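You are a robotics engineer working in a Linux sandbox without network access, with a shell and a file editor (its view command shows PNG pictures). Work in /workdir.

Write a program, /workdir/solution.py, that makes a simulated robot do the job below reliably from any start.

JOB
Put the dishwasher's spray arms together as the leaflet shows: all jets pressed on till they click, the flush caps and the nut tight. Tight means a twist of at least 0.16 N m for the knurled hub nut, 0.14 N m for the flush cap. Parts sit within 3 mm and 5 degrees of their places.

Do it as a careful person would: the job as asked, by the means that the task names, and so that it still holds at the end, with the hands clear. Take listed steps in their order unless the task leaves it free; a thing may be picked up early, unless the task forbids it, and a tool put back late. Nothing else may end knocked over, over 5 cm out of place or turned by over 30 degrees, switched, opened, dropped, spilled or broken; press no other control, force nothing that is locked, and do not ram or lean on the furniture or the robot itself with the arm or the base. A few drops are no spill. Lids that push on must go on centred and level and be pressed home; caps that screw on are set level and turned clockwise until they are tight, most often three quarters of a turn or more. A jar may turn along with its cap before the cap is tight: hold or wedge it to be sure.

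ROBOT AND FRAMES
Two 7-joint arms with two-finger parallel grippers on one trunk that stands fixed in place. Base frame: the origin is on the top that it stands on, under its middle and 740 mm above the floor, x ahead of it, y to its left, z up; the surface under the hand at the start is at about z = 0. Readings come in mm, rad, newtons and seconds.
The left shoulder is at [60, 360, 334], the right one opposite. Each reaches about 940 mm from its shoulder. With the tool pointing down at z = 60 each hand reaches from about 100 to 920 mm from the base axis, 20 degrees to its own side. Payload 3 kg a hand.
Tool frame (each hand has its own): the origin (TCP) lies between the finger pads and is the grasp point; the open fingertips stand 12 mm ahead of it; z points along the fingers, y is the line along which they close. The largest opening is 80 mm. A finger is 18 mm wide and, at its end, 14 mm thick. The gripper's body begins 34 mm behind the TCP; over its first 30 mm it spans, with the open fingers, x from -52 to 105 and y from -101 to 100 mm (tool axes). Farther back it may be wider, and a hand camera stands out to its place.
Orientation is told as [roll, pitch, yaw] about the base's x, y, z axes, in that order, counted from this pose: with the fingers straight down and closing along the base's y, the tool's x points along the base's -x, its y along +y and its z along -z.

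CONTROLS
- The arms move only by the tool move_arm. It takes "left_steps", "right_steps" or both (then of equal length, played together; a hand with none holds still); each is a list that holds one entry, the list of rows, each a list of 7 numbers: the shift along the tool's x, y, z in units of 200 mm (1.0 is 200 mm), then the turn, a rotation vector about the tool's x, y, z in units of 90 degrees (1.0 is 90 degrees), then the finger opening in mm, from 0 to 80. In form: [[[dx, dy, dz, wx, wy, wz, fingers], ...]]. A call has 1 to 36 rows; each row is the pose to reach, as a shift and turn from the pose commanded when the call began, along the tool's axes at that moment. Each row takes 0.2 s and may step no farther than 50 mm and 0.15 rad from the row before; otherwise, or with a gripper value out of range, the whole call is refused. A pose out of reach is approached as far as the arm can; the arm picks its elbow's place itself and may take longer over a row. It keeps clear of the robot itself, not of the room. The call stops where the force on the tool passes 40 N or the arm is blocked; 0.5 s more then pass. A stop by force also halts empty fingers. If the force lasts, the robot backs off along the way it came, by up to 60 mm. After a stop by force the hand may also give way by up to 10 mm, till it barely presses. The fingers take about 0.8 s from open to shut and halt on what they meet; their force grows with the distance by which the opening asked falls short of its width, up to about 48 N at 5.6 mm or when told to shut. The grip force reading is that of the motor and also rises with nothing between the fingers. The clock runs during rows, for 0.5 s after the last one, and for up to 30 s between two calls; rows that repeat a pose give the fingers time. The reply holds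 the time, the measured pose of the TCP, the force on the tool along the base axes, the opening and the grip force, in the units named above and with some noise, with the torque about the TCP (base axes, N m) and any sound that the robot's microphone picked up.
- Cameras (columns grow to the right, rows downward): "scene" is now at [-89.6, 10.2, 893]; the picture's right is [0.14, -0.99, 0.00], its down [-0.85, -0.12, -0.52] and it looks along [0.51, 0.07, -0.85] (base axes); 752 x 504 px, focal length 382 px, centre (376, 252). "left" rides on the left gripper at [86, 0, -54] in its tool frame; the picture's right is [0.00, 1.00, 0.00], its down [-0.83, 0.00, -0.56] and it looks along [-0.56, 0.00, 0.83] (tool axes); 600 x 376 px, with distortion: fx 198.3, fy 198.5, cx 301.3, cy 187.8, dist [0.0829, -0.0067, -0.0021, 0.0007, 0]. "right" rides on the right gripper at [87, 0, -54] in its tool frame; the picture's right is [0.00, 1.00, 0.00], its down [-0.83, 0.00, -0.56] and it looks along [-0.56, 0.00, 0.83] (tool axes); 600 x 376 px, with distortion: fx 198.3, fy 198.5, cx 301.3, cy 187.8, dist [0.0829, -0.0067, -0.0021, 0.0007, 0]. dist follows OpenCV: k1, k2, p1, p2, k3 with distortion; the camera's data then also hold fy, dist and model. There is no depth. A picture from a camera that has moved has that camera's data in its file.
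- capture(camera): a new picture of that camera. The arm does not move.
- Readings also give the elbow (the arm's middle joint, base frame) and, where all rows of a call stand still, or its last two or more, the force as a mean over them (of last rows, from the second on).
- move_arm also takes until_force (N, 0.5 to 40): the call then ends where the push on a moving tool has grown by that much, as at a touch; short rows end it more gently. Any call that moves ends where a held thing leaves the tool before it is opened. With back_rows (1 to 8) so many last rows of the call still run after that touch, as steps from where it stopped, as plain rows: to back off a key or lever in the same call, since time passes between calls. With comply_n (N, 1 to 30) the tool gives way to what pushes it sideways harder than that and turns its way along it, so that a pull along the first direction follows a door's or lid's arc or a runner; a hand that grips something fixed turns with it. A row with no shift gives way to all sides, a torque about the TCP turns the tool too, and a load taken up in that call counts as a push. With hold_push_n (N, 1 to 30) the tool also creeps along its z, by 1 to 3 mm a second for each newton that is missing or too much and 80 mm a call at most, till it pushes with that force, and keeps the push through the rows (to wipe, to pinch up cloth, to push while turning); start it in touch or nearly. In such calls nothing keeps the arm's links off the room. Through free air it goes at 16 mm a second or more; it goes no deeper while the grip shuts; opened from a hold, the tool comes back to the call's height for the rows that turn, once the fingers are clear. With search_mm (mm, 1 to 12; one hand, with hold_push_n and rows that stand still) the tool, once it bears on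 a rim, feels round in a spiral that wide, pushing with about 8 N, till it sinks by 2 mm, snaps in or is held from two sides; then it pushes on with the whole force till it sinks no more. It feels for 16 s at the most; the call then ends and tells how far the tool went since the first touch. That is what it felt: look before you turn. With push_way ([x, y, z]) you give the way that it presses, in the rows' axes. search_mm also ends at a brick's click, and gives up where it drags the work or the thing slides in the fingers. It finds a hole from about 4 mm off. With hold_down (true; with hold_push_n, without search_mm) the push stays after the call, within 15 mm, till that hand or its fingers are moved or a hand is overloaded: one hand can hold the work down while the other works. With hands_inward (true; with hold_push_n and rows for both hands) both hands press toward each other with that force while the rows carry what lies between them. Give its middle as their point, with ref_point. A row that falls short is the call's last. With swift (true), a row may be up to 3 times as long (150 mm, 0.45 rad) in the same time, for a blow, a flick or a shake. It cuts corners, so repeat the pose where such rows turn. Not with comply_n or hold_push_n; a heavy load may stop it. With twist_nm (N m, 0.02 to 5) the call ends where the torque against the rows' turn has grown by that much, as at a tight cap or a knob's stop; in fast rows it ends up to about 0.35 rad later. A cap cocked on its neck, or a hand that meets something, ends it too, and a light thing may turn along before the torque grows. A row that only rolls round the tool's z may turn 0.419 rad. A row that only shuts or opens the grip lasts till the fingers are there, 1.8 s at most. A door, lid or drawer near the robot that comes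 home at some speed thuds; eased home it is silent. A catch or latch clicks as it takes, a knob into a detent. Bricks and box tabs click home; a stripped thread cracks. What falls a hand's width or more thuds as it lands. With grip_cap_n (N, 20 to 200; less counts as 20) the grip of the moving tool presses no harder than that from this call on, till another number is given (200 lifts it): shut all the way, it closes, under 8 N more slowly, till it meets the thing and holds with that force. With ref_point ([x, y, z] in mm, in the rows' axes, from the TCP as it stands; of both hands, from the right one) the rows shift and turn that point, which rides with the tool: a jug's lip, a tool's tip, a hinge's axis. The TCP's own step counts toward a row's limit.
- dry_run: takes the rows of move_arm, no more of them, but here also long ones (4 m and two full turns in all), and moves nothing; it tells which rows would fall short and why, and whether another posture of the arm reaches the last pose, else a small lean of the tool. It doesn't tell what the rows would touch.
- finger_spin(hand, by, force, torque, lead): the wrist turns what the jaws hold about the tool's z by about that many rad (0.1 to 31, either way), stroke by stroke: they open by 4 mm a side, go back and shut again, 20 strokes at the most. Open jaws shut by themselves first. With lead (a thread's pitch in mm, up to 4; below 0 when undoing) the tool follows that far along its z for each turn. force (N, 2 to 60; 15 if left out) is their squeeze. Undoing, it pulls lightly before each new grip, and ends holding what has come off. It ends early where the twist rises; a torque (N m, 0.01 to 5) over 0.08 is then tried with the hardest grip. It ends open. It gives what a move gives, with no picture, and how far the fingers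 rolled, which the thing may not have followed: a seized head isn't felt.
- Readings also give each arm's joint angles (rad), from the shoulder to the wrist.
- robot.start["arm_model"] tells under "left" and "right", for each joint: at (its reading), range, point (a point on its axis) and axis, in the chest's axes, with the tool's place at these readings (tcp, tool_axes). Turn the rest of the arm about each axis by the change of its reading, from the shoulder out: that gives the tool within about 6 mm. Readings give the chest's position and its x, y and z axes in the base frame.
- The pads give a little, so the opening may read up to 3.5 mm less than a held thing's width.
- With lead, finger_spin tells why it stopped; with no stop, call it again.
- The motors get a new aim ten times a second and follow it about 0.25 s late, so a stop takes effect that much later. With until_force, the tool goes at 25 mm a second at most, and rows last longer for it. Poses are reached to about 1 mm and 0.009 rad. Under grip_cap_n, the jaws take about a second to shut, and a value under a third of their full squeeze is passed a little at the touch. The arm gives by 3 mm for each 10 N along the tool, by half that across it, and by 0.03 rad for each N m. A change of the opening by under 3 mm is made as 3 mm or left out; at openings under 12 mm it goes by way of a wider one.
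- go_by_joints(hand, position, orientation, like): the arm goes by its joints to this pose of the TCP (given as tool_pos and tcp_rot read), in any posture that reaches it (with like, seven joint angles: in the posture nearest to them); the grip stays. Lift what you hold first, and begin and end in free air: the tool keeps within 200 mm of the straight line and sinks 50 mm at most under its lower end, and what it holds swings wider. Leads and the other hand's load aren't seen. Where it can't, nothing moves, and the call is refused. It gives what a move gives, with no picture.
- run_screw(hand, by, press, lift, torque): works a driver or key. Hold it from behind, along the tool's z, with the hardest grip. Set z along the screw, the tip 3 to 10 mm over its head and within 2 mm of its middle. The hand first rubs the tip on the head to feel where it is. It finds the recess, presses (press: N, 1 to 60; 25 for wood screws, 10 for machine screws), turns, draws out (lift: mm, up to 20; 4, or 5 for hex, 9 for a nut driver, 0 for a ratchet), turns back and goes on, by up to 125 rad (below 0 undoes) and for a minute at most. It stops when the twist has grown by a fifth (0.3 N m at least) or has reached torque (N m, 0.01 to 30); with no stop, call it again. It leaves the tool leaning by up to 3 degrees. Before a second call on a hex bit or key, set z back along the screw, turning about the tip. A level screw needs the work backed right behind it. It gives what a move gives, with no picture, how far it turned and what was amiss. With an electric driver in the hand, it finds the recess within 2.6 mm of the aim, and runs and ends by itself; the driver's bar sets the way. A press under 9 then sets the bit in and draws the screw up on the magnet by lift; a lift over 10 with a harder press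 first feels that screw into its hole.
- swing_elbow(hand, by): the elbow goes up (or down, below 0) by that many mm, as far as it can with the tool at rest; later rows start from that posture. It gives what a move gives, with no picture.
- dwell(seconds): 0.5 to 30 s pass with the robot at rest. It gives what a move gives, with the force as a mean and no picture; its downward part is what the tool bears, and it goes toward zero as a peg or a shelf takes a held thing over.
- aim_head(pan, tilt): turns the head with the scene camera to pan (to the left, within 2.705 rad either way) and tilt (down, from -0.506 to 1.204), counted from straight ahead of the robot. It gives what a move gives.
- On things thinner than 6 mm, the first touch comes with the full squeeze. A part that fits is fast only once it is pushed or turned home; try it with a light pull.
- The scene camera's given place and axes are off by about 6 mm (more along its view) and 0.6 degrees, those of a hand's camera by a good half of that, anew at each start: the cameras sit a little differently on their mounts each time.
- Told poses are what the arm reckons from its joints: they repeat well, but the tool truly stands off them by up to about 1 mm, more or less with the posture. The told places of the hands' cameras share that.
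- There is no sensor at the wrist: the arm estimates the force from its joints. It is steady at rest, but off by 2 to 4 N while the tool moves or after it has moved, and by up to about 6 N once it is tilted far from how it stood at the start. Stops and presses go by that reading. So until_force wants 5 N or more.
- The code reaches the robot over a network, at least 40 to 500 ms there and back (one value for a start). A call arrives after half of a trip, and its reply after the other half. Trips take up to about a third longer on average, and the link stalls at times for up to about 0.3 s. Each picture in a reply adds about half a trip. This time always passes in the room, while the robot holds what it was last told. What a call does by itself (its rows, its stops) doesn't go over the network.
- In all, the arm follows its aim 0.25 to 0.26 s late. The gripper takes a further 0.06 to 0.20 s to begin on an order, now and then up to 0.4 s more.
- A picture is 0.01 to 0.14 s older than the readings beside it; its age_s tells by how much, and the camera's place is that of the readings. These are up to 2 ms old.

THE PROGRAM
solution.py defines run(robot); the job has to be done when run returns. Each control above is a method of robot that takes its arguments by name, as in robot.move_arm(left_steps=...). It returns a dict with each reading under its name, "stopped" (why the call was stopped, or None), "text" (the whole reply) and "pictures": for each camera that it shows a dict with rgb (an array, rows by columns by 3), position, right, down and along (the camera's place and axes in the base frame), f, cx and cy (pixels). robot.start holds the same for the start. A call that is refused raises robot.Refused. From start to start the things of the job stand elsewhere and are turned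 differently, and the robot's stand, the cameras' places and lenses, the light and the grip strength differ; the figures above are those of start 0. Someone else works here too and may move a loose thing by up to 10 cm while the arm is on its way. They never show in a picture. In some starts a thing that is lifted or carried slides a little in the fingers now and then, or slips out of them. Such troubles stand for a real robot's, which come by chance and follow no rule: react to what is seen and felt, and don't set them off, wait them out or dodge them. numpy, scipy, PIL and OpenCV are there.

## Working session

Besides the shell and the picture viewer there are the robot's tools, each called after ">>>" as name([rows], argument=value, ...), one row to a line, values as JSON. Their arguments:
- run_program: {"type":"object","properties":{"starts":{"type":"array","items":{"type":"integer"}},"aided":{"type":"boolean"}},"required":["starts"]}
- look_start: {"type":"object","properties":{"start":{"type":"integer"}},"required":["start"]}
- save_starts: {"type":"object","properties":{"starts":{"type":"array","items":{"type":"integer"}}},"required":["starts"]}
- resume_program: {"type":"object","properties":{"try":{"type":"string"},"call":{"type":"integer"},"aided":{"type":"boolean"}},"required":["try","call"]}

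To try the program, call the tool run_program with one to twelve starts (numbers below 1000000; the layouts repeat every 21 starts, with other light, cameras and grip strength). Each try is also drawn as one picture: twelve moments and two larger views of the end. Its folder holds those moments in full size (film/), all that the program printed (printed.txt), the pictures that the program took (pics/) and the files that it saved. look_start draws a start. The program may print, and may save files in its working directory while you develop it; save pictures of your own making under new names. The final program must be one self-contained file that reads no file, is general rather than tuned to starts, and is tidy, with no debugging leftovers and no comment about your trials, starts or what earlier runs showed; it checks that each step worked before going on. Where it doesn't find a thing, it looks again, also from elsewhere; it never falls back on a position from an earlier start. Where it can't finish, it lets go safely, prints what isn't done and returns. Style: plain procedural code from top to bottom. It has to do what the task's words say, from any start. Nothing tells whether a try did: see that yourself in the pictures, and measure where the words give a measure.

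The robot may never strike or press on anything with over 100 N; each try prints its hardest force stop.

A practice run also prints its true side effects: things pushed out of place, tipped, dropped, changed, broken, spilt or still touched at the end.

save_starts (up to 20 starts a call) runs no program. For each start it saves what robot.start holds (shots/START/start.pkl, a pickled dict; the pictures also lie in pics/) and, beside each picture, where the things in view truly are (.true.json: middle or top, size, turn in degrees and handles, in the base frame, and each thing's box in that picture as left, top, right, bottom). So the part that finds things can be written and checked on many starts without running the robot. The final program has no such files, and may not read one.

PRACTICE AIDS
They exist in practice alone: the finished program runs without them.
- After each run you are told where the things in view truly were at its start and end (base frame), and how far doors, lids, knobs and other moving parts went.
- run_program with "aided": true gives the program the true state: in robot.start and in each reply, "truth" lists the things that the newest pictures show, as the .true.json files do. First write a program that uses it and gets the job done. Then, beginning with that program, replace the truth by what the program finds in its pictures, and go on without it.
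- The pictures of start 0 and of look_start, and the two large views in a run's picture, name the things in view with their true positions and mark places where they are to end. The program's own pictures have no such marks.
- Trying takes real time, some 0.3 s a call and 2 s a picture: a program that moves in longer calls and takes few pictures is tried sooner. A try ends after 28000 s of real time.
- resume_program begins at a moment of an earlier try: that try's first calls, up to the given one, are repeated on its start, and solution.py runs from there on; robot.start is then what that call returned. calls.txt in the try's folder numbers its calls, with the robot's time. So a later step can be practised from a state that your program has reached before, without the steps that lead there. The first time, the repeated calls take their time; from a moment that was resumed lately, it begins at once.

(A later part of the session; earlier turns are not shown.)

```bash
cd /workdir; ls; wc -l src/*; cat build.sh; cat src/10_base.py src/15_parts.py
```

```text
build.sh
cal0_left6.npy
cal0_left9.npy
cal0_right6.npy
cal0_right9.npy
cases.py
core.py
drop_exp.py
ev.sh
geo1.py
geo2.py
geo3.py
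inject.py
ld.py
leaf.py
leafpos.py
lib0.py
mkres.py
mont.py
motion0.py
pics
pr.sh
runs
shots
solution.py
src
src_v14
src_v19
src_v21
src_v23
start0
stray.py
sub.py
t1.py
t10.py
t11.py
t12.py
t13.py
t14.py
t15.py
t16.py
t17.py
t18.py
t19.py
t2.py
t3.py
t4.py
t5.py
t6.py
t7.py
t8.py
t9.py
v
  311 src/10_base.py
   99 src/15_parts.py
   81 src/17_fallen.py
  153 src/20_motion.py
  298 src/30_handling.py
  127 src/35_recover.py
  226 src/40_steps.py
   82 src/90_debug.py
   50 src/dbg.py
   12 src/log.py
 1439 total
#!/bin/bash
cd /workdir; cat src/10_base.py src/15_parts.py src/17_fallen.py src/20_motion.py src/30_handling.py src/35_recover.py src/40_steps.py > core.py
if [ "$1" = final ]; then cp core.py solution.py; else cat core.py src/90_debug.py $1 > solution.py; fi
python3 -m pyflakes solution.py 2>/dev/null; python3 -c "import ast;ast.parse(open('/workdir/solution.py').read())"; wc -l solution.py
"""Assembles the dishwasher's spray arms in the order of the leaflet.

Lengths are in mm, angles in rad, places in the robot's base frame.
"""
import itertools

import cv2
import numpy as np
from scipy.ndimage import gaussian_filter1d, map_coordinates
from scipy.optimize import differential_evolution, least_squares
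from scipy.spatial.transform import Rotation

HANDS = ("left", "right")
SIDE = {"left": 1, "right": -1}
OTHER = {"left": "right", "right": "left"}
UP = np.array([0.0, 0.0, 1.0])
TOOL_DOWN = np.diag([-1.0, 1.0, -1.0])
LEVEL = np.zeros(3)
CROSSWISE = np.array([0.0, 0.0, np.pi / 2])
TIP, FINGER, WRIST, WRIST_LINK = 12.4, 14.0, 207.0, 88.0
SHOULDER = {"left": np.array([60.0, 360.0, 334.0]), "right": np.array([60.0, -360.0, 334.0])}
FOLDED, NEAREST, FARTHEST = 226.0, 155.0, 770.0
TRAVEL, HIGH, SLANT = 110.0, 220.0, 0.45

WASH_NIPPLES, NECKS, RINSE_NIPPLES = (-154, -112, -70, 70, 112, 154), (-208, 208), (-124, -72, 72, 124)
BAR_TOP, NIPPLE_TOP, NECK_TOP, RINSE_TOP, SPINDLE_TOP, STUD_TOP = 20.0, 27.5, 28.5, 48.0, 50.0, 68.0
RINSE_HEIGHT, NOZZLE, BORE = 23.5, 2.3, 2.8
SUPPORTS, TRAY_RIM = (0.0, 4.0, 12.0), 12.0

# rings: silhouette as (radius, height); holes: radius of the hole in its foot and in its top; tint: mix of log colours in which
# it is bright; tips: fingertip height over its foot when gripped; width: opening when gripped; sites: its places along the arm
DARK, BRIGHT = (-1 / 3,) * 3, (1 / 3,) * 3
RINSE_JET = {"rings": ((9, 0), (9, 11), (4.5, 17)), "holes": (5.7, NOZZLE), "tips": 4.5, "width": 16.8}
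PARTS = {
    "blue jet": {"rings": ((10.5, 0), (10.5, 11), (4.5, 17)), "holes": (5.7, NOZZLE), "tint": (-1, 0, 1), "tips": 4.5, "width": 19.7,
                 "sites": WASH_NIPPLES},
    "white jet": dict(RINSE_JET, tint=BRIGHT, sites=(-72, 72)),
    "red jet": dict(RINSE_JET, tint=(1, -1, 0), sites=(124, -124)),
    "flush cap": {"rings": ((15.7, 0), (15.7, 6), (14.7, 13), (13.7, 14)), "holes": (12, 0), "tint": DARK, "tips": 3.0, "width": 30.5,
                  "sites": NECKS},
    "hub seal": {"rings": ((17.6, 0), (17.6, 4)), "holes": (8.4, 8.4), "tint": DARK, "tips": 0.0, "width": 31.0, "sites": (0,)},
    "rinse arm": {"rings": ((20, 0), (20, 16)), "holes": (8, 8), "tint": DARK, "tips": 8.5, "width": 39.6, "sites": (0,)},
    "washer": {"rings": ((15, 0), (15, 4)), "holes": (8, 8), "tint": BRIGHT, "tips": 0.0, "width": 29.2, "sites": (0,)},
    "hub nut": {"rings": ((13, 0), (16.2, 6.5), (16.2, 14)), "holes": (4.2, 4.2), "tint": (0.5, 0.5, -1), "tips": 4.0, "width": 32.7,
                "sites": (0,)},
}
COLOURED = ("blue jet", "red jet", "hub nut")

state = {}


class Setback(Exception):
    """A step did not go as planned."""


# ---------------------------------------------------------------- geometry

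def unit(angle):
    return np.array([np.cos(angle), np.sin(angle), 0.0])


def at_height(point, z):
    return np.array([point[0], point[1], z], float)


def apart(a, b):
    return float(np.hypot(a[0] - b[0], a[1] - b[1]))


def wrap(angle, period=2 * np.pi):
    return (angle + period / 2) % period - period / 2


def attitude(yaw=0.0, pitch=0.0, roll=0.0):
    """The axes of a tool that is turned about itself by yaw, and then tilted about the base's x and y."""
    return Rotation.from_euler("zxy", [yaw, roll, pitch]).as_matrix() @ TOOL_DOWN


def angles_of(turn):
    """The yaw, pitch and roll of a tool that has made this turn from pointing straight down."""
    return turn.as_euler("zxy")[[0, 2, 1]]


def circle(radius, count):
    return radius * np.array([unit(2 * np.pi * k / count) for k in range(count)])


def spokes(axes, count):
    """Unit vectors all round each of the axes."""
    first = np.cross(axes, [0.48, 0.6, 0.64])
    first /= np.linalg.norm(first, axis=-1, keepdims=True)
    return circle(1, count)[:, :2] @ np.stack([first, np.cross(axes, first)], -2)


def along_arm(arm, s, z=0.0):
    return at_height(arm, z) + s * unit(arm[2])


# ---------------------------------------------------------------- cameras

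def camera(raw):
    return {"rgb": raw["rgb"].astype(np.float32), "seen": np.ones(raw["rgb"].shape[:2], np.float32),
            "at": np.array(raw["position"], float), "axes": np.array([raw["right"], raw["down"], raw["along"]], float),
            "lens": (raw["f"], raw.get("fy", raw["f"]), raw["cx"], raw["cy"]), "dist": raw.get("dist", np.zeros(5))}


def remounted(pic, mount):
    """The picture with its camera shifted (mm) and turned (mrad) along the camera's own axes."""
    return dict(pic, at=pic["at"] + mount[:3] @ pic["axes"], axes=Rotation.from_rotvec(mount[3:6] / 1000).as_matrix() @ pic["axes"])


def project(pic, points):
    local = (np.asarray(points, float) - pic["at"]) @ pic["axes"].T
    depth = np.maximum(local[..., 2], 1e-3)
    x, y = local[..., 0] / depth, local[..., 1] / depth
    r2 = np.minimum(x * x + y * y, 6.0)
    k1, k2, p1, p2, k3 = pic["dist"]
    gain = 1 + r2 * (k1 + r2 * (k2 + r2 * k3))
    u = x * gain + 2 * p1 * x * y + p2 * (r2 + 2 * x * x)
    v = y * gain + p1 * (r2 + 2 * y * y) + 2 * p2 * x * y
    fx, fy, cx, cy = pic["lens"]
    return np.stack([fx * u + cx, fy * v + cy], -1)


def to_height(pic, points, z):
    """Slides points along their lines of sight to the height z."""
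    sight = np.asarray(points, float) - pic["at"]
    return pic["at"] + sight * ((z - pic["at"][2]) / sight[..., 2:])


def hide_gripper(pic, pos, rot, width):
    """Marks the fingers and the gripper's body as not seen."""
    seen = pic["seen"]
    for side in (-1, 1):
        for sections in (((13, 10, -2, 15), (-9, 10, -2, 15)), ((-7, 10, 6, 16), (-36, 12, 14, 32))):
            corners = [[x, side * (width / 2 + y), z] for z, half, *ys in sections for x in (-half, half) for y in ys]
            hull = cv2.convexHull(project(pic, pos + np.array(corners) @ rot.T).round().astype(np.int32))
            cv2.fillConvexPoly(seen, hull, 0)
    seen[int(project(pic, pos + rot @ [0, 0, -28])[1]):] = 0


def sample(pic, image, points):
    """The image's values at points in space; NaN where they are not seen."""
    uv = project(pic, points)
    where = [uv[..., 1], uv[..., 0]]
    values = map_coordinates(image, where, order=1, mode="nearest")
    return np.where(map_coordinates(pic["seen"], where, order=1) > 0.99, values, np.nan)


def top_view(pic, centre, z, half, step):
    """The picture redrawn on the level plane at z: colours, where it is seen, and each pixel's place."""
    x, y = (middle + np.arange(-reach, reach + step / 2, step) for middle, reach in zip(centre, np.broadcast_to(half, 2)))
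    places = np.stack(np.broadcast_arrays(x[:, None], y[None, :], float(z)), -1)
    uv = project(pic, places).astype(np.float32)
    rgb = cv2.remap(pic["rgb"], uv, None, cv2.INTER_LINEAR, borderMode=cv2.BORDER_REPLICATE)
    return rgb, cv2.remap(pic["seen"], uv, None, cv2.INTER_LINEAR) > 0.99, places


def mean_over(image, zone):
    """The mean over that zone around every pixel."""
    return cv2.filter2D(image, -1, (zone / zone.sum()).astype(np.float32), borderType=cv2.BORDER_REPLICATE)


def ring_mean(image, step, inner, outer, sector=None):
    """The mean over a ring, or over one eighth of it, around every pixel."""
    ticks = np.arange(-int(outer / step + 1), int(outer / step + 1) + 1) * step
    x, y = np.meshgrid(ticks, ticks, indexing="ij")
    kernel = (np.hypot(x, y) >= inner) & (np.hypot(x, y) <= outer)
    if sector is not None:
        kernel &= np.abs(wrap(np.arctan2(y, x) - sector * np.pi / 4)) <= np.pi / 7
    return mean_over(image, kernel)


def peaks(score, places, least, spacing, most=40):
    """The places and values of the score's local maxima, best first."""
    size = 2 * int(spacing) + 1
    rows, cols = np.nonzero((score >= cv2.dilate(score, np.ones((size, size), np.uint8))) & (score > least))
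    order = np.argsort(-score[rows, cols])[:most]
    return [(places[rows[k], cols[k]].copy(), float(score[rows[k], cols[k]])) for k in order]


def centre_bore(pic, image, guess, radius):
    """The middle of a dark round bore near the guess, or None if there is no such bore."""
    rays = circle(1, 32)
    steps = np.arange(max(0.0, radius - 3), radius + 2.3, 0.05)
    centre = np.array(guess, float)
    for _ in range(3):
        profile = sample(pic, image, centre + rays[:, None] * steps[:, None])
        if np.isnan(profile[:, steps < radius + 1]).any():
            return None
        profile = np.nan_to_num(profile)
        dark, bright = np.median(profile[:, 0]), np.percentile(profile.max(1), 15)
        lit = profile > (dark + bright) / 2
        found = lit.any(1)
        if bright < 1.15 * dark + 4 or found.sum() < 26:
            return None
        terms, edge = np.c_[rays[found, :2], np.ones(found.sum())], steps[lit.argmax(1)][found]
        fit = np.linalg.lstsq(terms, edge, rcond=None)[0]
        centre[:2] += fit[:2]
    round_enough = np.std(terms @ fit - edge) < 0.2 + 0.05 * radius
    return centre if round_enough and abs(fit[2] - radius) < 0.9 + 0.05 * radius else None


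def dark_spots(pic, centre, z, half, radius):
    """The dark spots of about that radius on the plane at z, within half of the centre, clearest first."""
    step = max(0.6, radius / 5)
    rgb, seen, places = top_view(pic, centre, z, np.add(half, radius + 3), step)
    light = np.log(rgb.max(2) + 8)
    rim = np.min([ring_mean(light, step, radius + 0.3, radius + 2.2, k) for k in range(8)], axis=0)
    score = (rim - ring_mean(light, step, 0, 0.65 * radius)) * seen
    return [place for place, _ in peaks(score, places, 0.1, 2 * radius / step)]


def find_bores(pic, centre, z, half, radius):
    """Those of the dark spots that are round bores of just that radius."""
    image = pic["rgb"].max(2)
    bores = [centre_bore(pic, image, spot, radius) for spot in dark_spots(pic, centre, z, half, radius)]
    return [bore for bore in bores if bore is not None]


def outline(pic, foot, rings, image, reach):
    """Fits the silhouette of an upright round part, given as (radius, height) rings over its foot.

    The part is bright in the image. Returns the fitted foot, the share of the outline that was
    found, and by how much its radius is greater than given.
    """
    rays = circle(1, 72)
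    foot, share, swell = np.array(foot, float), 0.0, 0.0
    for width in (reach, max(1.5, reach / 2), 1.3):
        top = foot[2] + max(h for _, h in rings)
        rims = np.array([to_height(pic, foot + h * UP + (r + swell) * rays, top) for r, h in rings])
        rim = rims[np.argmax(np.sum(rims * rays, -1), 0), np.arange(len(rays))]
        steps = np.arange(-width - 1, width + 1.01, 0.1)
        profile = sample(pic, image, rim[:, None] + rays[:, None] * steps[:, None])
        slope = -gaussian_filter1d(np.nan_to_num(profile), 4, axis=1, order=1, mode="nearest")[:, 10:-10] * 10
        best = slope.argmax(1)
        good = ~np.isnan(profile).any(1) & (slope.max(1) > 0.04) & (best > 0) & (best < slope.shape[1] - 1)
        if good.sum() < 10:
            return foot, 0.0, swell
        terms, edge = np.c_[rays[good, :2], np.ones(good.sum())], steps[10:-10][best[good]]
        fit = least_squares(lambda p: np.r_[terms @ p - edge, 0.6 * p[2]], np.zeros(3), loss="soft_l1", f_scale=0.15)
        foot[:2] += fit.x[:2]
        share, swell = np.sum(np.abs(fit.fun[:-1]) < 0.7) / len(rays), swell + fit.x[2]
    return foot, share, swell


def match_row(pic, marks, guess, reach, stretch=0.015):
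    """Finds a bar by its bores. marks are (distance along the bar, height, radius).

    Returns its pose (x, y, heading) and the pairs of mark and seen place, or None.
    """
    length = max(abs(s) for s, _, _ in marks)
    half = np.minimum(reach + length * (abs(unit(guess[2])[:2]) + 0.1), 270)
    found = {kind: find_bores(pic, guess, kind[0], half, kind[1]) for kind in {mark[1:] for mark in marks}}
    pairs = [(k, bore) for k, mark in enumerate(marks) for bore in found[mark[1:]]
             if apart(bore, along_arm(guess, mark[0])) < reach + 0.5 * abs(mark[0]) * min(1, reach / 100)]
    index = np.array([k for k, _ in pairs], int)
    s = np.array([marks[k][0] for k in index], float)
    seen = np.array([complex(bore[0], bore[1]) for _, bore in pairs])
    best, best_rank = None, None
    for i, j in itertools.combinations(range(len(pairs)), 2):
        if s[i] == s[j]:
            continue
        axis = (seen[j] - seen[i]) / (s[j] - s[i])
        middle = seen[i] - s[i] * axis
        shift = abs(middle - complex(guess[0], guess[1]))
        if abs(abs(axis) - 1) > stretch + 0.8 / abs(s[j] - s[i]) or abs(wrap(np.angle(axis) - guess[2])) > np.pi / 2 or shift > reach:
            continue
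        fits = np.abs(middle + s * axis - seen) < 1.2 + 25 * stretch
        rank = (len(set(index[fits])), -shift)
        if best is None or rank > best_rank:
            best, best_rank = fits, rank
    if best is None or best_rank[0] < 3:
        return None
    axis = np.sum((s[best] - s[best].mean()) * seen[best])
    axis /= abs(axis)
    middle = np.mean(seen[best] - s[best] * axis)
    pose = np.array([middle.real, middle.imag, guess[2] + wrap(np.angle(axis) - guess[2])])
    return pose, [(marks[k], bore) for (k, bore), fit in zip(pairs, best) if fit]


def spot_wash_arm(pic):
    """The rough pose of the wash arm, a dark tapered bar with a darker hub, in a picture of the whole table."""
    rgb, seen, places = top_view(pic, (450, 0), 15, (300, 500), 4)
    light = np.log(rgb.mean(2) + 8)
    light[~seen] = np.percentile(light[seen], 70)
    x, y = np.meshgrid(*[np.arange(-240, 241, 4)] * 2, indexing="ij")
    best, pose = -1.0, None
    for heading in np.radians(np.arange(30, 151, 3)):
        s, t = abs(x * np.cos(heading) + y * np.sin(heading)), abs(y * np.cos(heading) - x * np.sin(heading))
        zone = (s < 238) & (t < 62) & ((s > 25) | (t < 42))
        shade = np.where(np.hypot(s, t) < 42, -1.6, -1.0 * ((s < 228) & (t < 33 - s / 17)))
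        shade = (shade - shade[zone].mean()) * zone
        spread = np.maximum(mean_over(light ** 2, zone) - mean_over(light, zone) ** 2, 0) + 0.01
        score = cv2.filter2D(light, -1, shade / zone.sum()) / np.sqrt(spread * np.mean(shade[zone] ** 2))
        if score.max() > best:
            best, pose = score.max(), np.r_[places[np.unravel_index(score.argmax(), score.shape)][:2], heading]
    return pose


def solve_mount(views, arm):
    """The camera's offset on its mount that best explains several views of the wash arm's bores."""
    def misfit(p):
        errors = [p[:3] / 60, p[3:6] / 100, p[9:] / 15]
        for pic, pairs in views:
            model = [along_arm(p[6:9], s, z + p[9]) for (s, z, _), _ in pairs]
            errors.append((project(remounted(pic, p), model) - project(pic, [bore for _, bore in pairs])).ravel())
        return np.concatenate(errors)

    fit = least_squares(misfit, np.r_[np.zeros(6), arm, 0.0], loss="soft_l1", f_scale=0.3, x_scale=[1] * 8 + [0.01, 1])
    return fit.x[:6], fit.x[6:9], fit.x[9], np.percentile(np.abs(fit.fun[7:]), 85)


# ---------------------------------------------------------------- finding parts

def tinted(rgb, kind):
    """An image in which parts of that kind stand out bright."""
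    return np.log(rgb + 8) @ np.array(PARTS[kind]["tint"], np.float32)


def size_of(kind):
    """A part's radius and height."""
    return np.max(PARTS[kind]["rings"], axis=0)


def extent(kind, lengthwise):
    """How far a part reaches from its middle in a direction that has that share along its axis."""
    height = size_of(kind)[1]
    return np.max([(h - height / 2) * lengthwise + r * np.sqrt(1.0001 - lengthwise ** 2) for r, h in PARTS[kind]["rings"]], 0)


def colours(pic, points):
    """The smoothed colours at those of the points that are seen."""
    smooth = cv2.blur(pic["rgb"], (3, 3))
    found = np.array([sample(pic, smooth[..., k], points) for k in range(3)]).T
    return found[~np.isnan(found[:, 0])]


def greyish(colour):
    return np.ptp(np.log(np.median(colour, 0) + 8)) < 0.35


def jet_kind(pic, nozzle):
    """Which jet has its nozzle there, by the colour of its cone's near side; None if it is no jet."""
    facing = np.arctan2(*(pic["at"] - nozzle)[1::-1])
    cone = colours(pic, nozzle - 4 * UP + 6.5 * np.array([unit(facing + turn) for turn in np.linspace(-1.2, 1.2, 12)]))
    if len(cone) < 6:
        return None
    for kind in ("blue jet", "red jet"):
        if np.median(tinted(cone, kind)) > 0.4:
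            return kind
    even = np.percentile(cone.mean(1), 10) > 0.5 * cone.mean(1).max()
    return "white jet" if even and greyish(cone) and np.median(cone) > 0.55 * np.median(pic["rgb"][:200]) else None


def fit_ring(pic, kind, foot, reach=4.0):
    return outline(pic, foot, PARTS[kind]["rings"], tinted(pic["rgb"], kind), reach)


def is_ring(pic, kind, foot, share, swell):
    """Whether a fitted outline has that kind's size and colour. A cap must also be told from the seal."""
    radius, height = size_of(kind)
    top = foot + height * UP
    zones = [colours(pic, top + points) for points in (circle(11, 24), circle(radius + 4, 24), circle(5, 24))]
    if share < 0.5 or not -2.5 < swell < 1.5 or min(map(len, zones)) < 10:
        return False
    face, around, middle = (tinted(zone, kind) for zone in zones)
    contrast = np.median(face) - np.median(around)
    if kind == "flush cap":
        pierced = np.median(face) - np.percentile(middle, 8) > 0.15 * contrast
        if pierced or fit_ring(pic, "hub seal", top - 4 * UP)[1] > share:
            return False
    return contrast > 0.15 and greyish(zones[0]) != (kind == "hub nut")


def sight(pic, kind, centre, half, headings=(0.0, np.pi / 2), known=False):
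    """The upright parts of a kind within half of the centre, taken to stand at its height, as (x, y, z, heading).

    A part that is known to be there is not told from other kinds again.
    """
    radius, height = size_of(kind)
    if kind == "rinse arm":
        marks = [(s, centre[2] + RINSE_HEIGHT, BORE) for s in RINSE_NIPPLES] + [(0, centre[2] + height, 8.0)]
        rows = [match_row(pic, marks, np.r_[centre[:2], heading], np.max(half), 0.04) for heading in headings]
        return [np.insert(row[0], 2, centre[2]) for row in rows if row]
    if "jet" in kind:
        nozzles = find_bores(pic, centre, centre[2] + height, half, NOZZLE)
        return [np.r_[nozzle - height * UP, 0.0] for nozzle in nozzles if known or jet_kind(pic, nozzle) == kind]
    rgb, seen, places = top_view(pic, centre, centre[2] + height, np.add(half, radius + 8), 1.5)
    image = tinted(rgb, kind)
    face = [ring_mean(image, 1.5, PARTS[kind]["holes"][1] + 1.5, radius - 3, k) for k in range(8)]
    around = [ring_mean(image, 1.5, radius + 2, radius + 6, k) for k in range(8)]
    score = (np.min(face, 0) - np.median(around, 0)) * seen
    fits = [max((fit_ring(pic, kind, top - height * UP + nudge) for nudge in np.r_[[LEVEL], circle(5, 4)]), key=lambda fit: fit[1])
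            for top, _ in peaks(score, places, 0.08, radius / 1.5, 6)]
    return [np.r_[fit[0], 0.0] for fit in fits if (fit[1] > 0.5 if known else is_ring(pic, kind, *fit))]


def triangulate(kind, sightings):
    """The foot of a part seen as (picture, spot) from several places, and by how much the lines of sight miss it."""
    height = size_of(kind)[1]
    terms, sides = [], []
    for pic, spot in sightings:
        ray = spot[:3] + height * UP - pic["at"]
        slope, weight = ray[:2] / ray[2], 150 / np.linalg.norm(ray)
        terms.append(weight * np.c_[np.eye(2), -slope])
        sides.append(weight * (spot[:2] - slope * spot[2]))
    terms, sides = np.concatenate(terms), np.concatenate(sides)
    foot = np.linalg.lstsq(terms, sides, rcond=None)[0]
    return foot, np.abs(terms @ foot - sides).max()
```

```bash
cd /workdir; cat src/17_fallen.py src/20_motion.py
```

```text
# ---------------------------------------------------------------- finding parts that lie any way up

def lumpiness(pic, kind, centre, z, half):
    """How much each place on the plane at z looks like a lone lump of that kind's size and tint; NaN where it is not seen well."""
    radius, step = np.hypot(*size_of(kind) * [1, 0.3]), 1.5
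    rgb, seen, places = top_view(pic, centre, z, half, step)
    image = cv2.GaussianBlur(tinted(rgb, kind), (0, 0), 0.6)
    slope = np.gradient(image, axis=0) + 1j * np.gradient(image, axis=1)
    bend = (slope / (np.abs(slope) + 0.06)) ** 2
    curved = []
    for inner, outer in ((radius - 9, radius + 1), (radius + 5, radius + 12)):
        edges, real, imag = (ring_mean(layer, step, inner, outer) for layer in (np.abs(bend), bend.real, bend.imag))
        curved.append(np.sqrt(np.maximum(edges - np.hypot(real, imag), 0)))
    face, around = ([ring_mean(image, step, radius + inner, radius + outer, k) for k in range(8)] for inner, outer in ((-6, -2), (2, 7)))
    score = curved[0] - 0.7 * curved[1] + 0.6 * np.tanh(np.sort(face, 0)[2] - np.median(around, 0))
    return np.where(seen & (np.linalg.norm(places - pic["at"], axis=-1) < 1.8 * (pic["at"][2] - z)), score, np.nan), places


def lumps(pics, kind, centre, half, heights):
    """The places at those heights where the pictures agree on such a lump, with their scores, best first."""
    found = []
    for z in heights:
        scores, places = zip(*(lumpiness(pic, kind, centre, z, half) for pic in pics))
        score = np.nansum(scores, 0) / (np.isfinite(scores).sum(0) + 0.3)
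        found += peaks(score.astype(np.float32), places[0], 0.1, 8)
    found.sort(key=lambda lump: -lump[1])
    return [(place, score) for k, (place, score) in enumerate(found) if all(apart(place, better) > 12 for better, _ in found[:k])]


def likeness(pic, tint, light, kind, middles, axes):
    """How well each pose explains a picture: by sharp edges along the outline, and a dark hole in a plain face at the near end."""
    radius, height = size_of(kind)
    ahead = (middles - pic["at"]) / np.linalg.norm(middles - pic["at"], axis=1, keepdims=True)
    rays, flat = spokes(ahead, 32), circle(1, 32)
    reach = np.min(extent(kind, np.sum(rays * axes[:, None], -1))[:, None] / np.maximum(flat @ flat.T, 0.01), -1)
    profile = [sample(pic, tint, middles[:, None] + rays * (reach + beyond)[..., None]) for beyond in (-2.1, -0.7, 0.7, 2.1)]
    edges = np.tanh(np.abs(np.nan_to_num(np.diff(profile, axis=0))) / 0.15).mean(-1)
    score = edges[1] - 0.35 * (edges[0] + edges[2])
    for end, hole in zip((-1, 1), PARTS[kind]["holes"]):
        radii = np.arange(abs(hole - 1.3), radius - 1 if end > 0 and "jet" not in kind else hole + 2, 2.6)
        profile = sample(pic, light, (middles + end * height / 2 * axes)[:, None] + radii[:, None, None, None] * spokes(axes, 12))
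        steps = np.tanh(np.nan_to_num(np.diff(profile, axis=0)) / 0.3)
        face = min(hole, 6) / 10 * (steps[0].mean(-1) - 0.4) + 0.4 * np.sum(0.15 - np.abs(steps[1:]).mean(-1), 0)
        score += np.clip(-2 * end * np.sum(ahead * axes, 1), 0, 1) * face
    return score


def fit_pose(pics, kind, guess):
    """The middle of a part near the guess and its axis from foot to top, or None if the pictures show no such part."""
    def axes(p):
        return np.stack([np.sin(p[4]) * np.cos(p[3]), np.sin(p[4]) * np.sin(p[3]), np.cos(p[4])], -1)

    views = [(pic, *(cv2.GaussianBlur(image, (0, 0), 0.7) for image in (tinted(pic["rgb"], kind), np.log(pic["rgb"].max(2) + 8))))
             for pic in pics]
    bounds = [*zip(guess - [6, 6, 11], guess + 6), (-np.pi, np.pi), (0, np.pi)]
    fit = differential_evolution(lambda p: -np.mean([likeness(*view, kind, p[:3].T, axes(p)) for view in views], 0), bounds,
                                 strategy="rand1bin", maxiter=100, popsize=40, tol=0.003, mutation=(0.3, 0.8), recombination=0.9,
                                 seed=0, polish=False, updating="deferred", vectorized=True)
    middle, axis = fit.x[:3], axes(fit.x)
    body = np.concatenate([colours(pic, middle + circle(0.6 * size_of(kind)[0], 12)) for pic in pics])
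    if -fit.fun < 0.34 or len(body) < 12 or middle[2] - extent(kind, -axis[2]) < -3.5:
        return None
    hue = max(COLOURED, key=lambda name: np.median(tinted(body, name)))
    if (hue == kind and not greyish(body)) if kind in COLOURED else greyish(body):
        return middle, axis * (np.sign(axis[2]) if size_of(kind)[1] < 6 else 1)
    return None


def spot_rinse_arm(pic, centre):
    """The middle of the rinse arm's row of nipples and the way it runs, at any tilt; None unless all four bores are seen."""
    spots = [spot for spot in dark_spots(pic, centre, 45, 200, BORE) if not is_fitted(spot, pic)][:20]
    rays = [spot - pic["at"] for spot in sorted(spots, key=lambda spot: spot[0])]
    for four in itertools.combinations([np.cross(np.eye(3), ray / np.linalg.norm(ray)) for ray in rays], 4):
        terms = np.concatenate([np.kron([1, s / 100], across) for across, s in zip(four, RINSE_NIPPLES)])
        fit = np.linalg.svd(terms)[2][-1]
        fit *= np.copysign(100 / np.linalg.norm(fit[3:]), -fit[2])
        if np.abs(terms @ fit).max() < 0.6 and 15 < pic["at"][2] + fit[2] < 95:
            return pic["at"] + fit[:3], fit[3:] / 100
    return None


# ---------------------------------------------------------------- moving

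def tool(hand):
    """The hand's measured place and its angles (yaw, pitch, roll)."""
    reply = state["reply"]
    return np.array(reply[hand + "_tool_pos"]), angles_of(Rotation.from_euler("xyz", reply[hand + "_tcp_rot"]))


def opening(hand):
    return state["reply"][hand + "_gripper_width"]


def lean(hand, place, roll=0.0, least=0.0):
    """The least pitch that keeps the wrist so far from the shoulder that the elbow stays short of its stop."""
    for pitch in np.arange(least, 0.6, 0.02):
        back = -attitude(0, pitch, roll)[:, 2]
        wrist = place + WRIST * back - SHOULDER[hand]
        if np.hypot(wrist @ back, np.linalg.norm(np.cross(wrist, back)) - WRIST_LINK) > FOLDED:
            break
    return pitch


def upright(hand, place, yaw=0.0):
    """The angles in which the hand travels over a place."""
    load = state[hand]["load"]
    return np.array([yaw, max(lean(hand, place), load["pitch"] if load else 0.0), 0.0])


def send(robot, rows, **options):
    """Plays, for each hand named, rows of (shift, turn) in its tool's axes at the opening last asked for."""
    steps = {hand + "_steps": [[np.r_[np.divide(shift, 200), np.divide(turn, np.pi / 2), state[hand]["width"]].tolist()
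                                for shift, turn in rows[hand]]] for hand in rows}
    state["reply"] = robot.move_arm(**steps, **options)
    for hand in rows:
        load = state[hand]["load"]
        if load and opening(hand) < 0.6 * load["width"]:
            state[hand]["load"], state["last seen"][load["kind"]] = None, tool(hand)[0]
            state["astray"].add(load["kind"])
            raise Setback(f"the {load['kind']} slipped out of the fingers")
    return state["reply"]


def fingers(robot, hand, width, **options):
    state[hand]["width"] = width
    send(robot, {hand: [(LEVEL, LEVEL)]}, **options)


def sink(robot, depths):
    """Moves each hand named straight down by its depth, in one row."""
    return send(robot, {hand: [(attitude(*tool(hand)[1]).T @ (-depth * UP), LEVEL)] for hand, depth in depths.items()})


def twist(robot, hand, angle, lead=0.0, **options):
    """Turns the tool clockwise about its own axis while it follows a thread of that lead."""
    count = int(abs(angle) / 0.41) + 1
    turns = [angle * k / count * UP for k in range(1, count + 1)]
    return send(robot, {hand: [(turn * lead / (2 * np.pi), turn) for turn in turns]}, **options)


def glide(robot, hand, stops, stride, **options):
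    """Moves in straight lines through poses (place, angles), in rows no longer than the stride."""
    poses = [tool(hand)]
    for place, angles in stops:
        start, turned = poses[-1]
        count = int(max(np.linalg.norm(place - start) / stride, np.abs(angles - turned).sum() / 0.14)) + 1
        poses += [(start + (place - start) * k / count, turned + (angles - turned) * k / count) for k in range(1, count + 1)]
    for first in range(1, len(poses), 34):
        here, axes = tool(hand)[0], attitude(*tool(hand)[1])
        rows = [(axes.T @ (p - here), Rotation.from_matrix(axes.T @ attitude(*a)).as_rotvec()) for p, a in poses[first:first + 34]]
        if send(robot, {hand: rows}, **options)["stopped"]:
            break


def go(robot, hand, place, angles, by_way_of=()):
    glide(robot, hand, [*by_way_of, (place, angles)], 42.0)
    if not state["reply"]["stopped"] and 6 < np.linalg.norm(tool(hand)[0] - place) and tool(hand)[0][2] > TRAVEL - 20:
        glide(robot, hand, [(place, angles)], 20.0)
    if state["reply"]["stopped"] or np.linalg.norm(tool(hand)[0] - place) > 6:
        raise Setback(f"the {hand} hand did not get to {np.round(place)}: {state['reply']['stopped'] or 'out of reach'}")


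def lift(robot, hand):
    """Rises to the travel height, and turns no more than it must till the fingers are clear."""
    place, (yaw, pitch, roll) = tool(hand)
    if place[2] < TRAVEL - 20:
        clear, top = at_height(place, max(place[2] + 15, 55)), at_height(place, TRAVEL)
        go(robot, hand, top, upright(hand, top), [(clear, np.array([yaw, max(pitch, lean(hand, clear)), roll]))])


def untwist(robot, hand, most):
    """Brings an upper arm that is rolled by more than that back to the plain elbow-up posture, high over the table."""
    joints = state["reply"][hand + "_joint angles"]
    if abs(joints[2]) > most:
        place = at_height(tool(hand)[0], HIGH)
        go(robot, hand, place, upright(hand, place))
        plain = [wrap(joints[0] + joints[2]), joints[1] * np.cos(joints[2]), 0, joints[3], 0, 0.6, joints[6] + joints[4]]
        try:
            state["reply"] = robot.go_by_joints(hand=hand, position=place.tolist(), orientation=state["reply"][hand + "_tcp_rot"],
                                                like=list(map(float, plain)))
        except robot.Refused:
            state["reply"] = robot.swing_elbow(hand=hand, by=300)


def travel(robot, hand, place, yaw=0.0):
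    """Goes to a place at or over the travel height, with the elbow up."""
    lift(robot, hand)
    angles = upright(hand, place, yaw)
    if np.linalg.norm(tool(hand)[0] - place) > 3 or np.abs(tool(hand)[1] - angles).max() > 0.03:
        untwist(robot, hand, 1.3)
        if abs(state["reply"][hand + "_joint angles"][2]) > 0.8:
            state["reply"] = robot.swing_elbow(hand=hand, by=300)
        start, turned = tool(hand)
        shares = np.linspace(0, 1, int(apart(start, place) / 120) + 2)[1:-1]
        way = [(start + (place - start) * share, turned[0] + (yaw - turned[0]) * share) for share in shares]
        go(robot, hand, place, angles, [(point, upright(hand, point, turn)) for point, turn in way])


def park(robot, hand):
    travel(robot, hand, np.array([385, state["arm"][1] + 470 * SIDE[hand], HIGH]))
    untwist(robot, hand, 0.6)


def settle(robot, hand, place, angles):
    """Corrects what the joints' friction has left over of a move to this pose."""
    for _ in range(4):
        if apart(tool(hand)[0], place) < 0.35 and abs(tool(hand)[0][2] - place[2]) < 1.0:
            break
        go(robot, hand, place, angles)


def lower(robot, hand, place, angles, slack=1.5, stride=4.5):
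    """Lowers the tool gently toward a pose and tells how far above it the tool came to rest.

    A touch more than slack above the pose is tried again more slowly, since the force reading can mislead.
    """
    while True:
        before = tool(hand)[0][2]
        glide(robot, hand, [(place, angles)], stride, until_force=7)
        short = tool(hand)[0][2] - place[2]
        if short < slack or before - tool(hand)[0][2] < 1.0:
            return short
        stride = 2.0


def look(robot, hand):
    """A new picture of the hand's camera."""
    pic = remounted(camera(robot.capture(camera=hand)["pictures"][hand]), state[hand]["mount"])
    place, angles = tool(hand)
    pic["at"] -= state[hand]["rise"] * UP
    hide_gripper(pic, place, attitude(*angles), opening(hand))
    return pic
```

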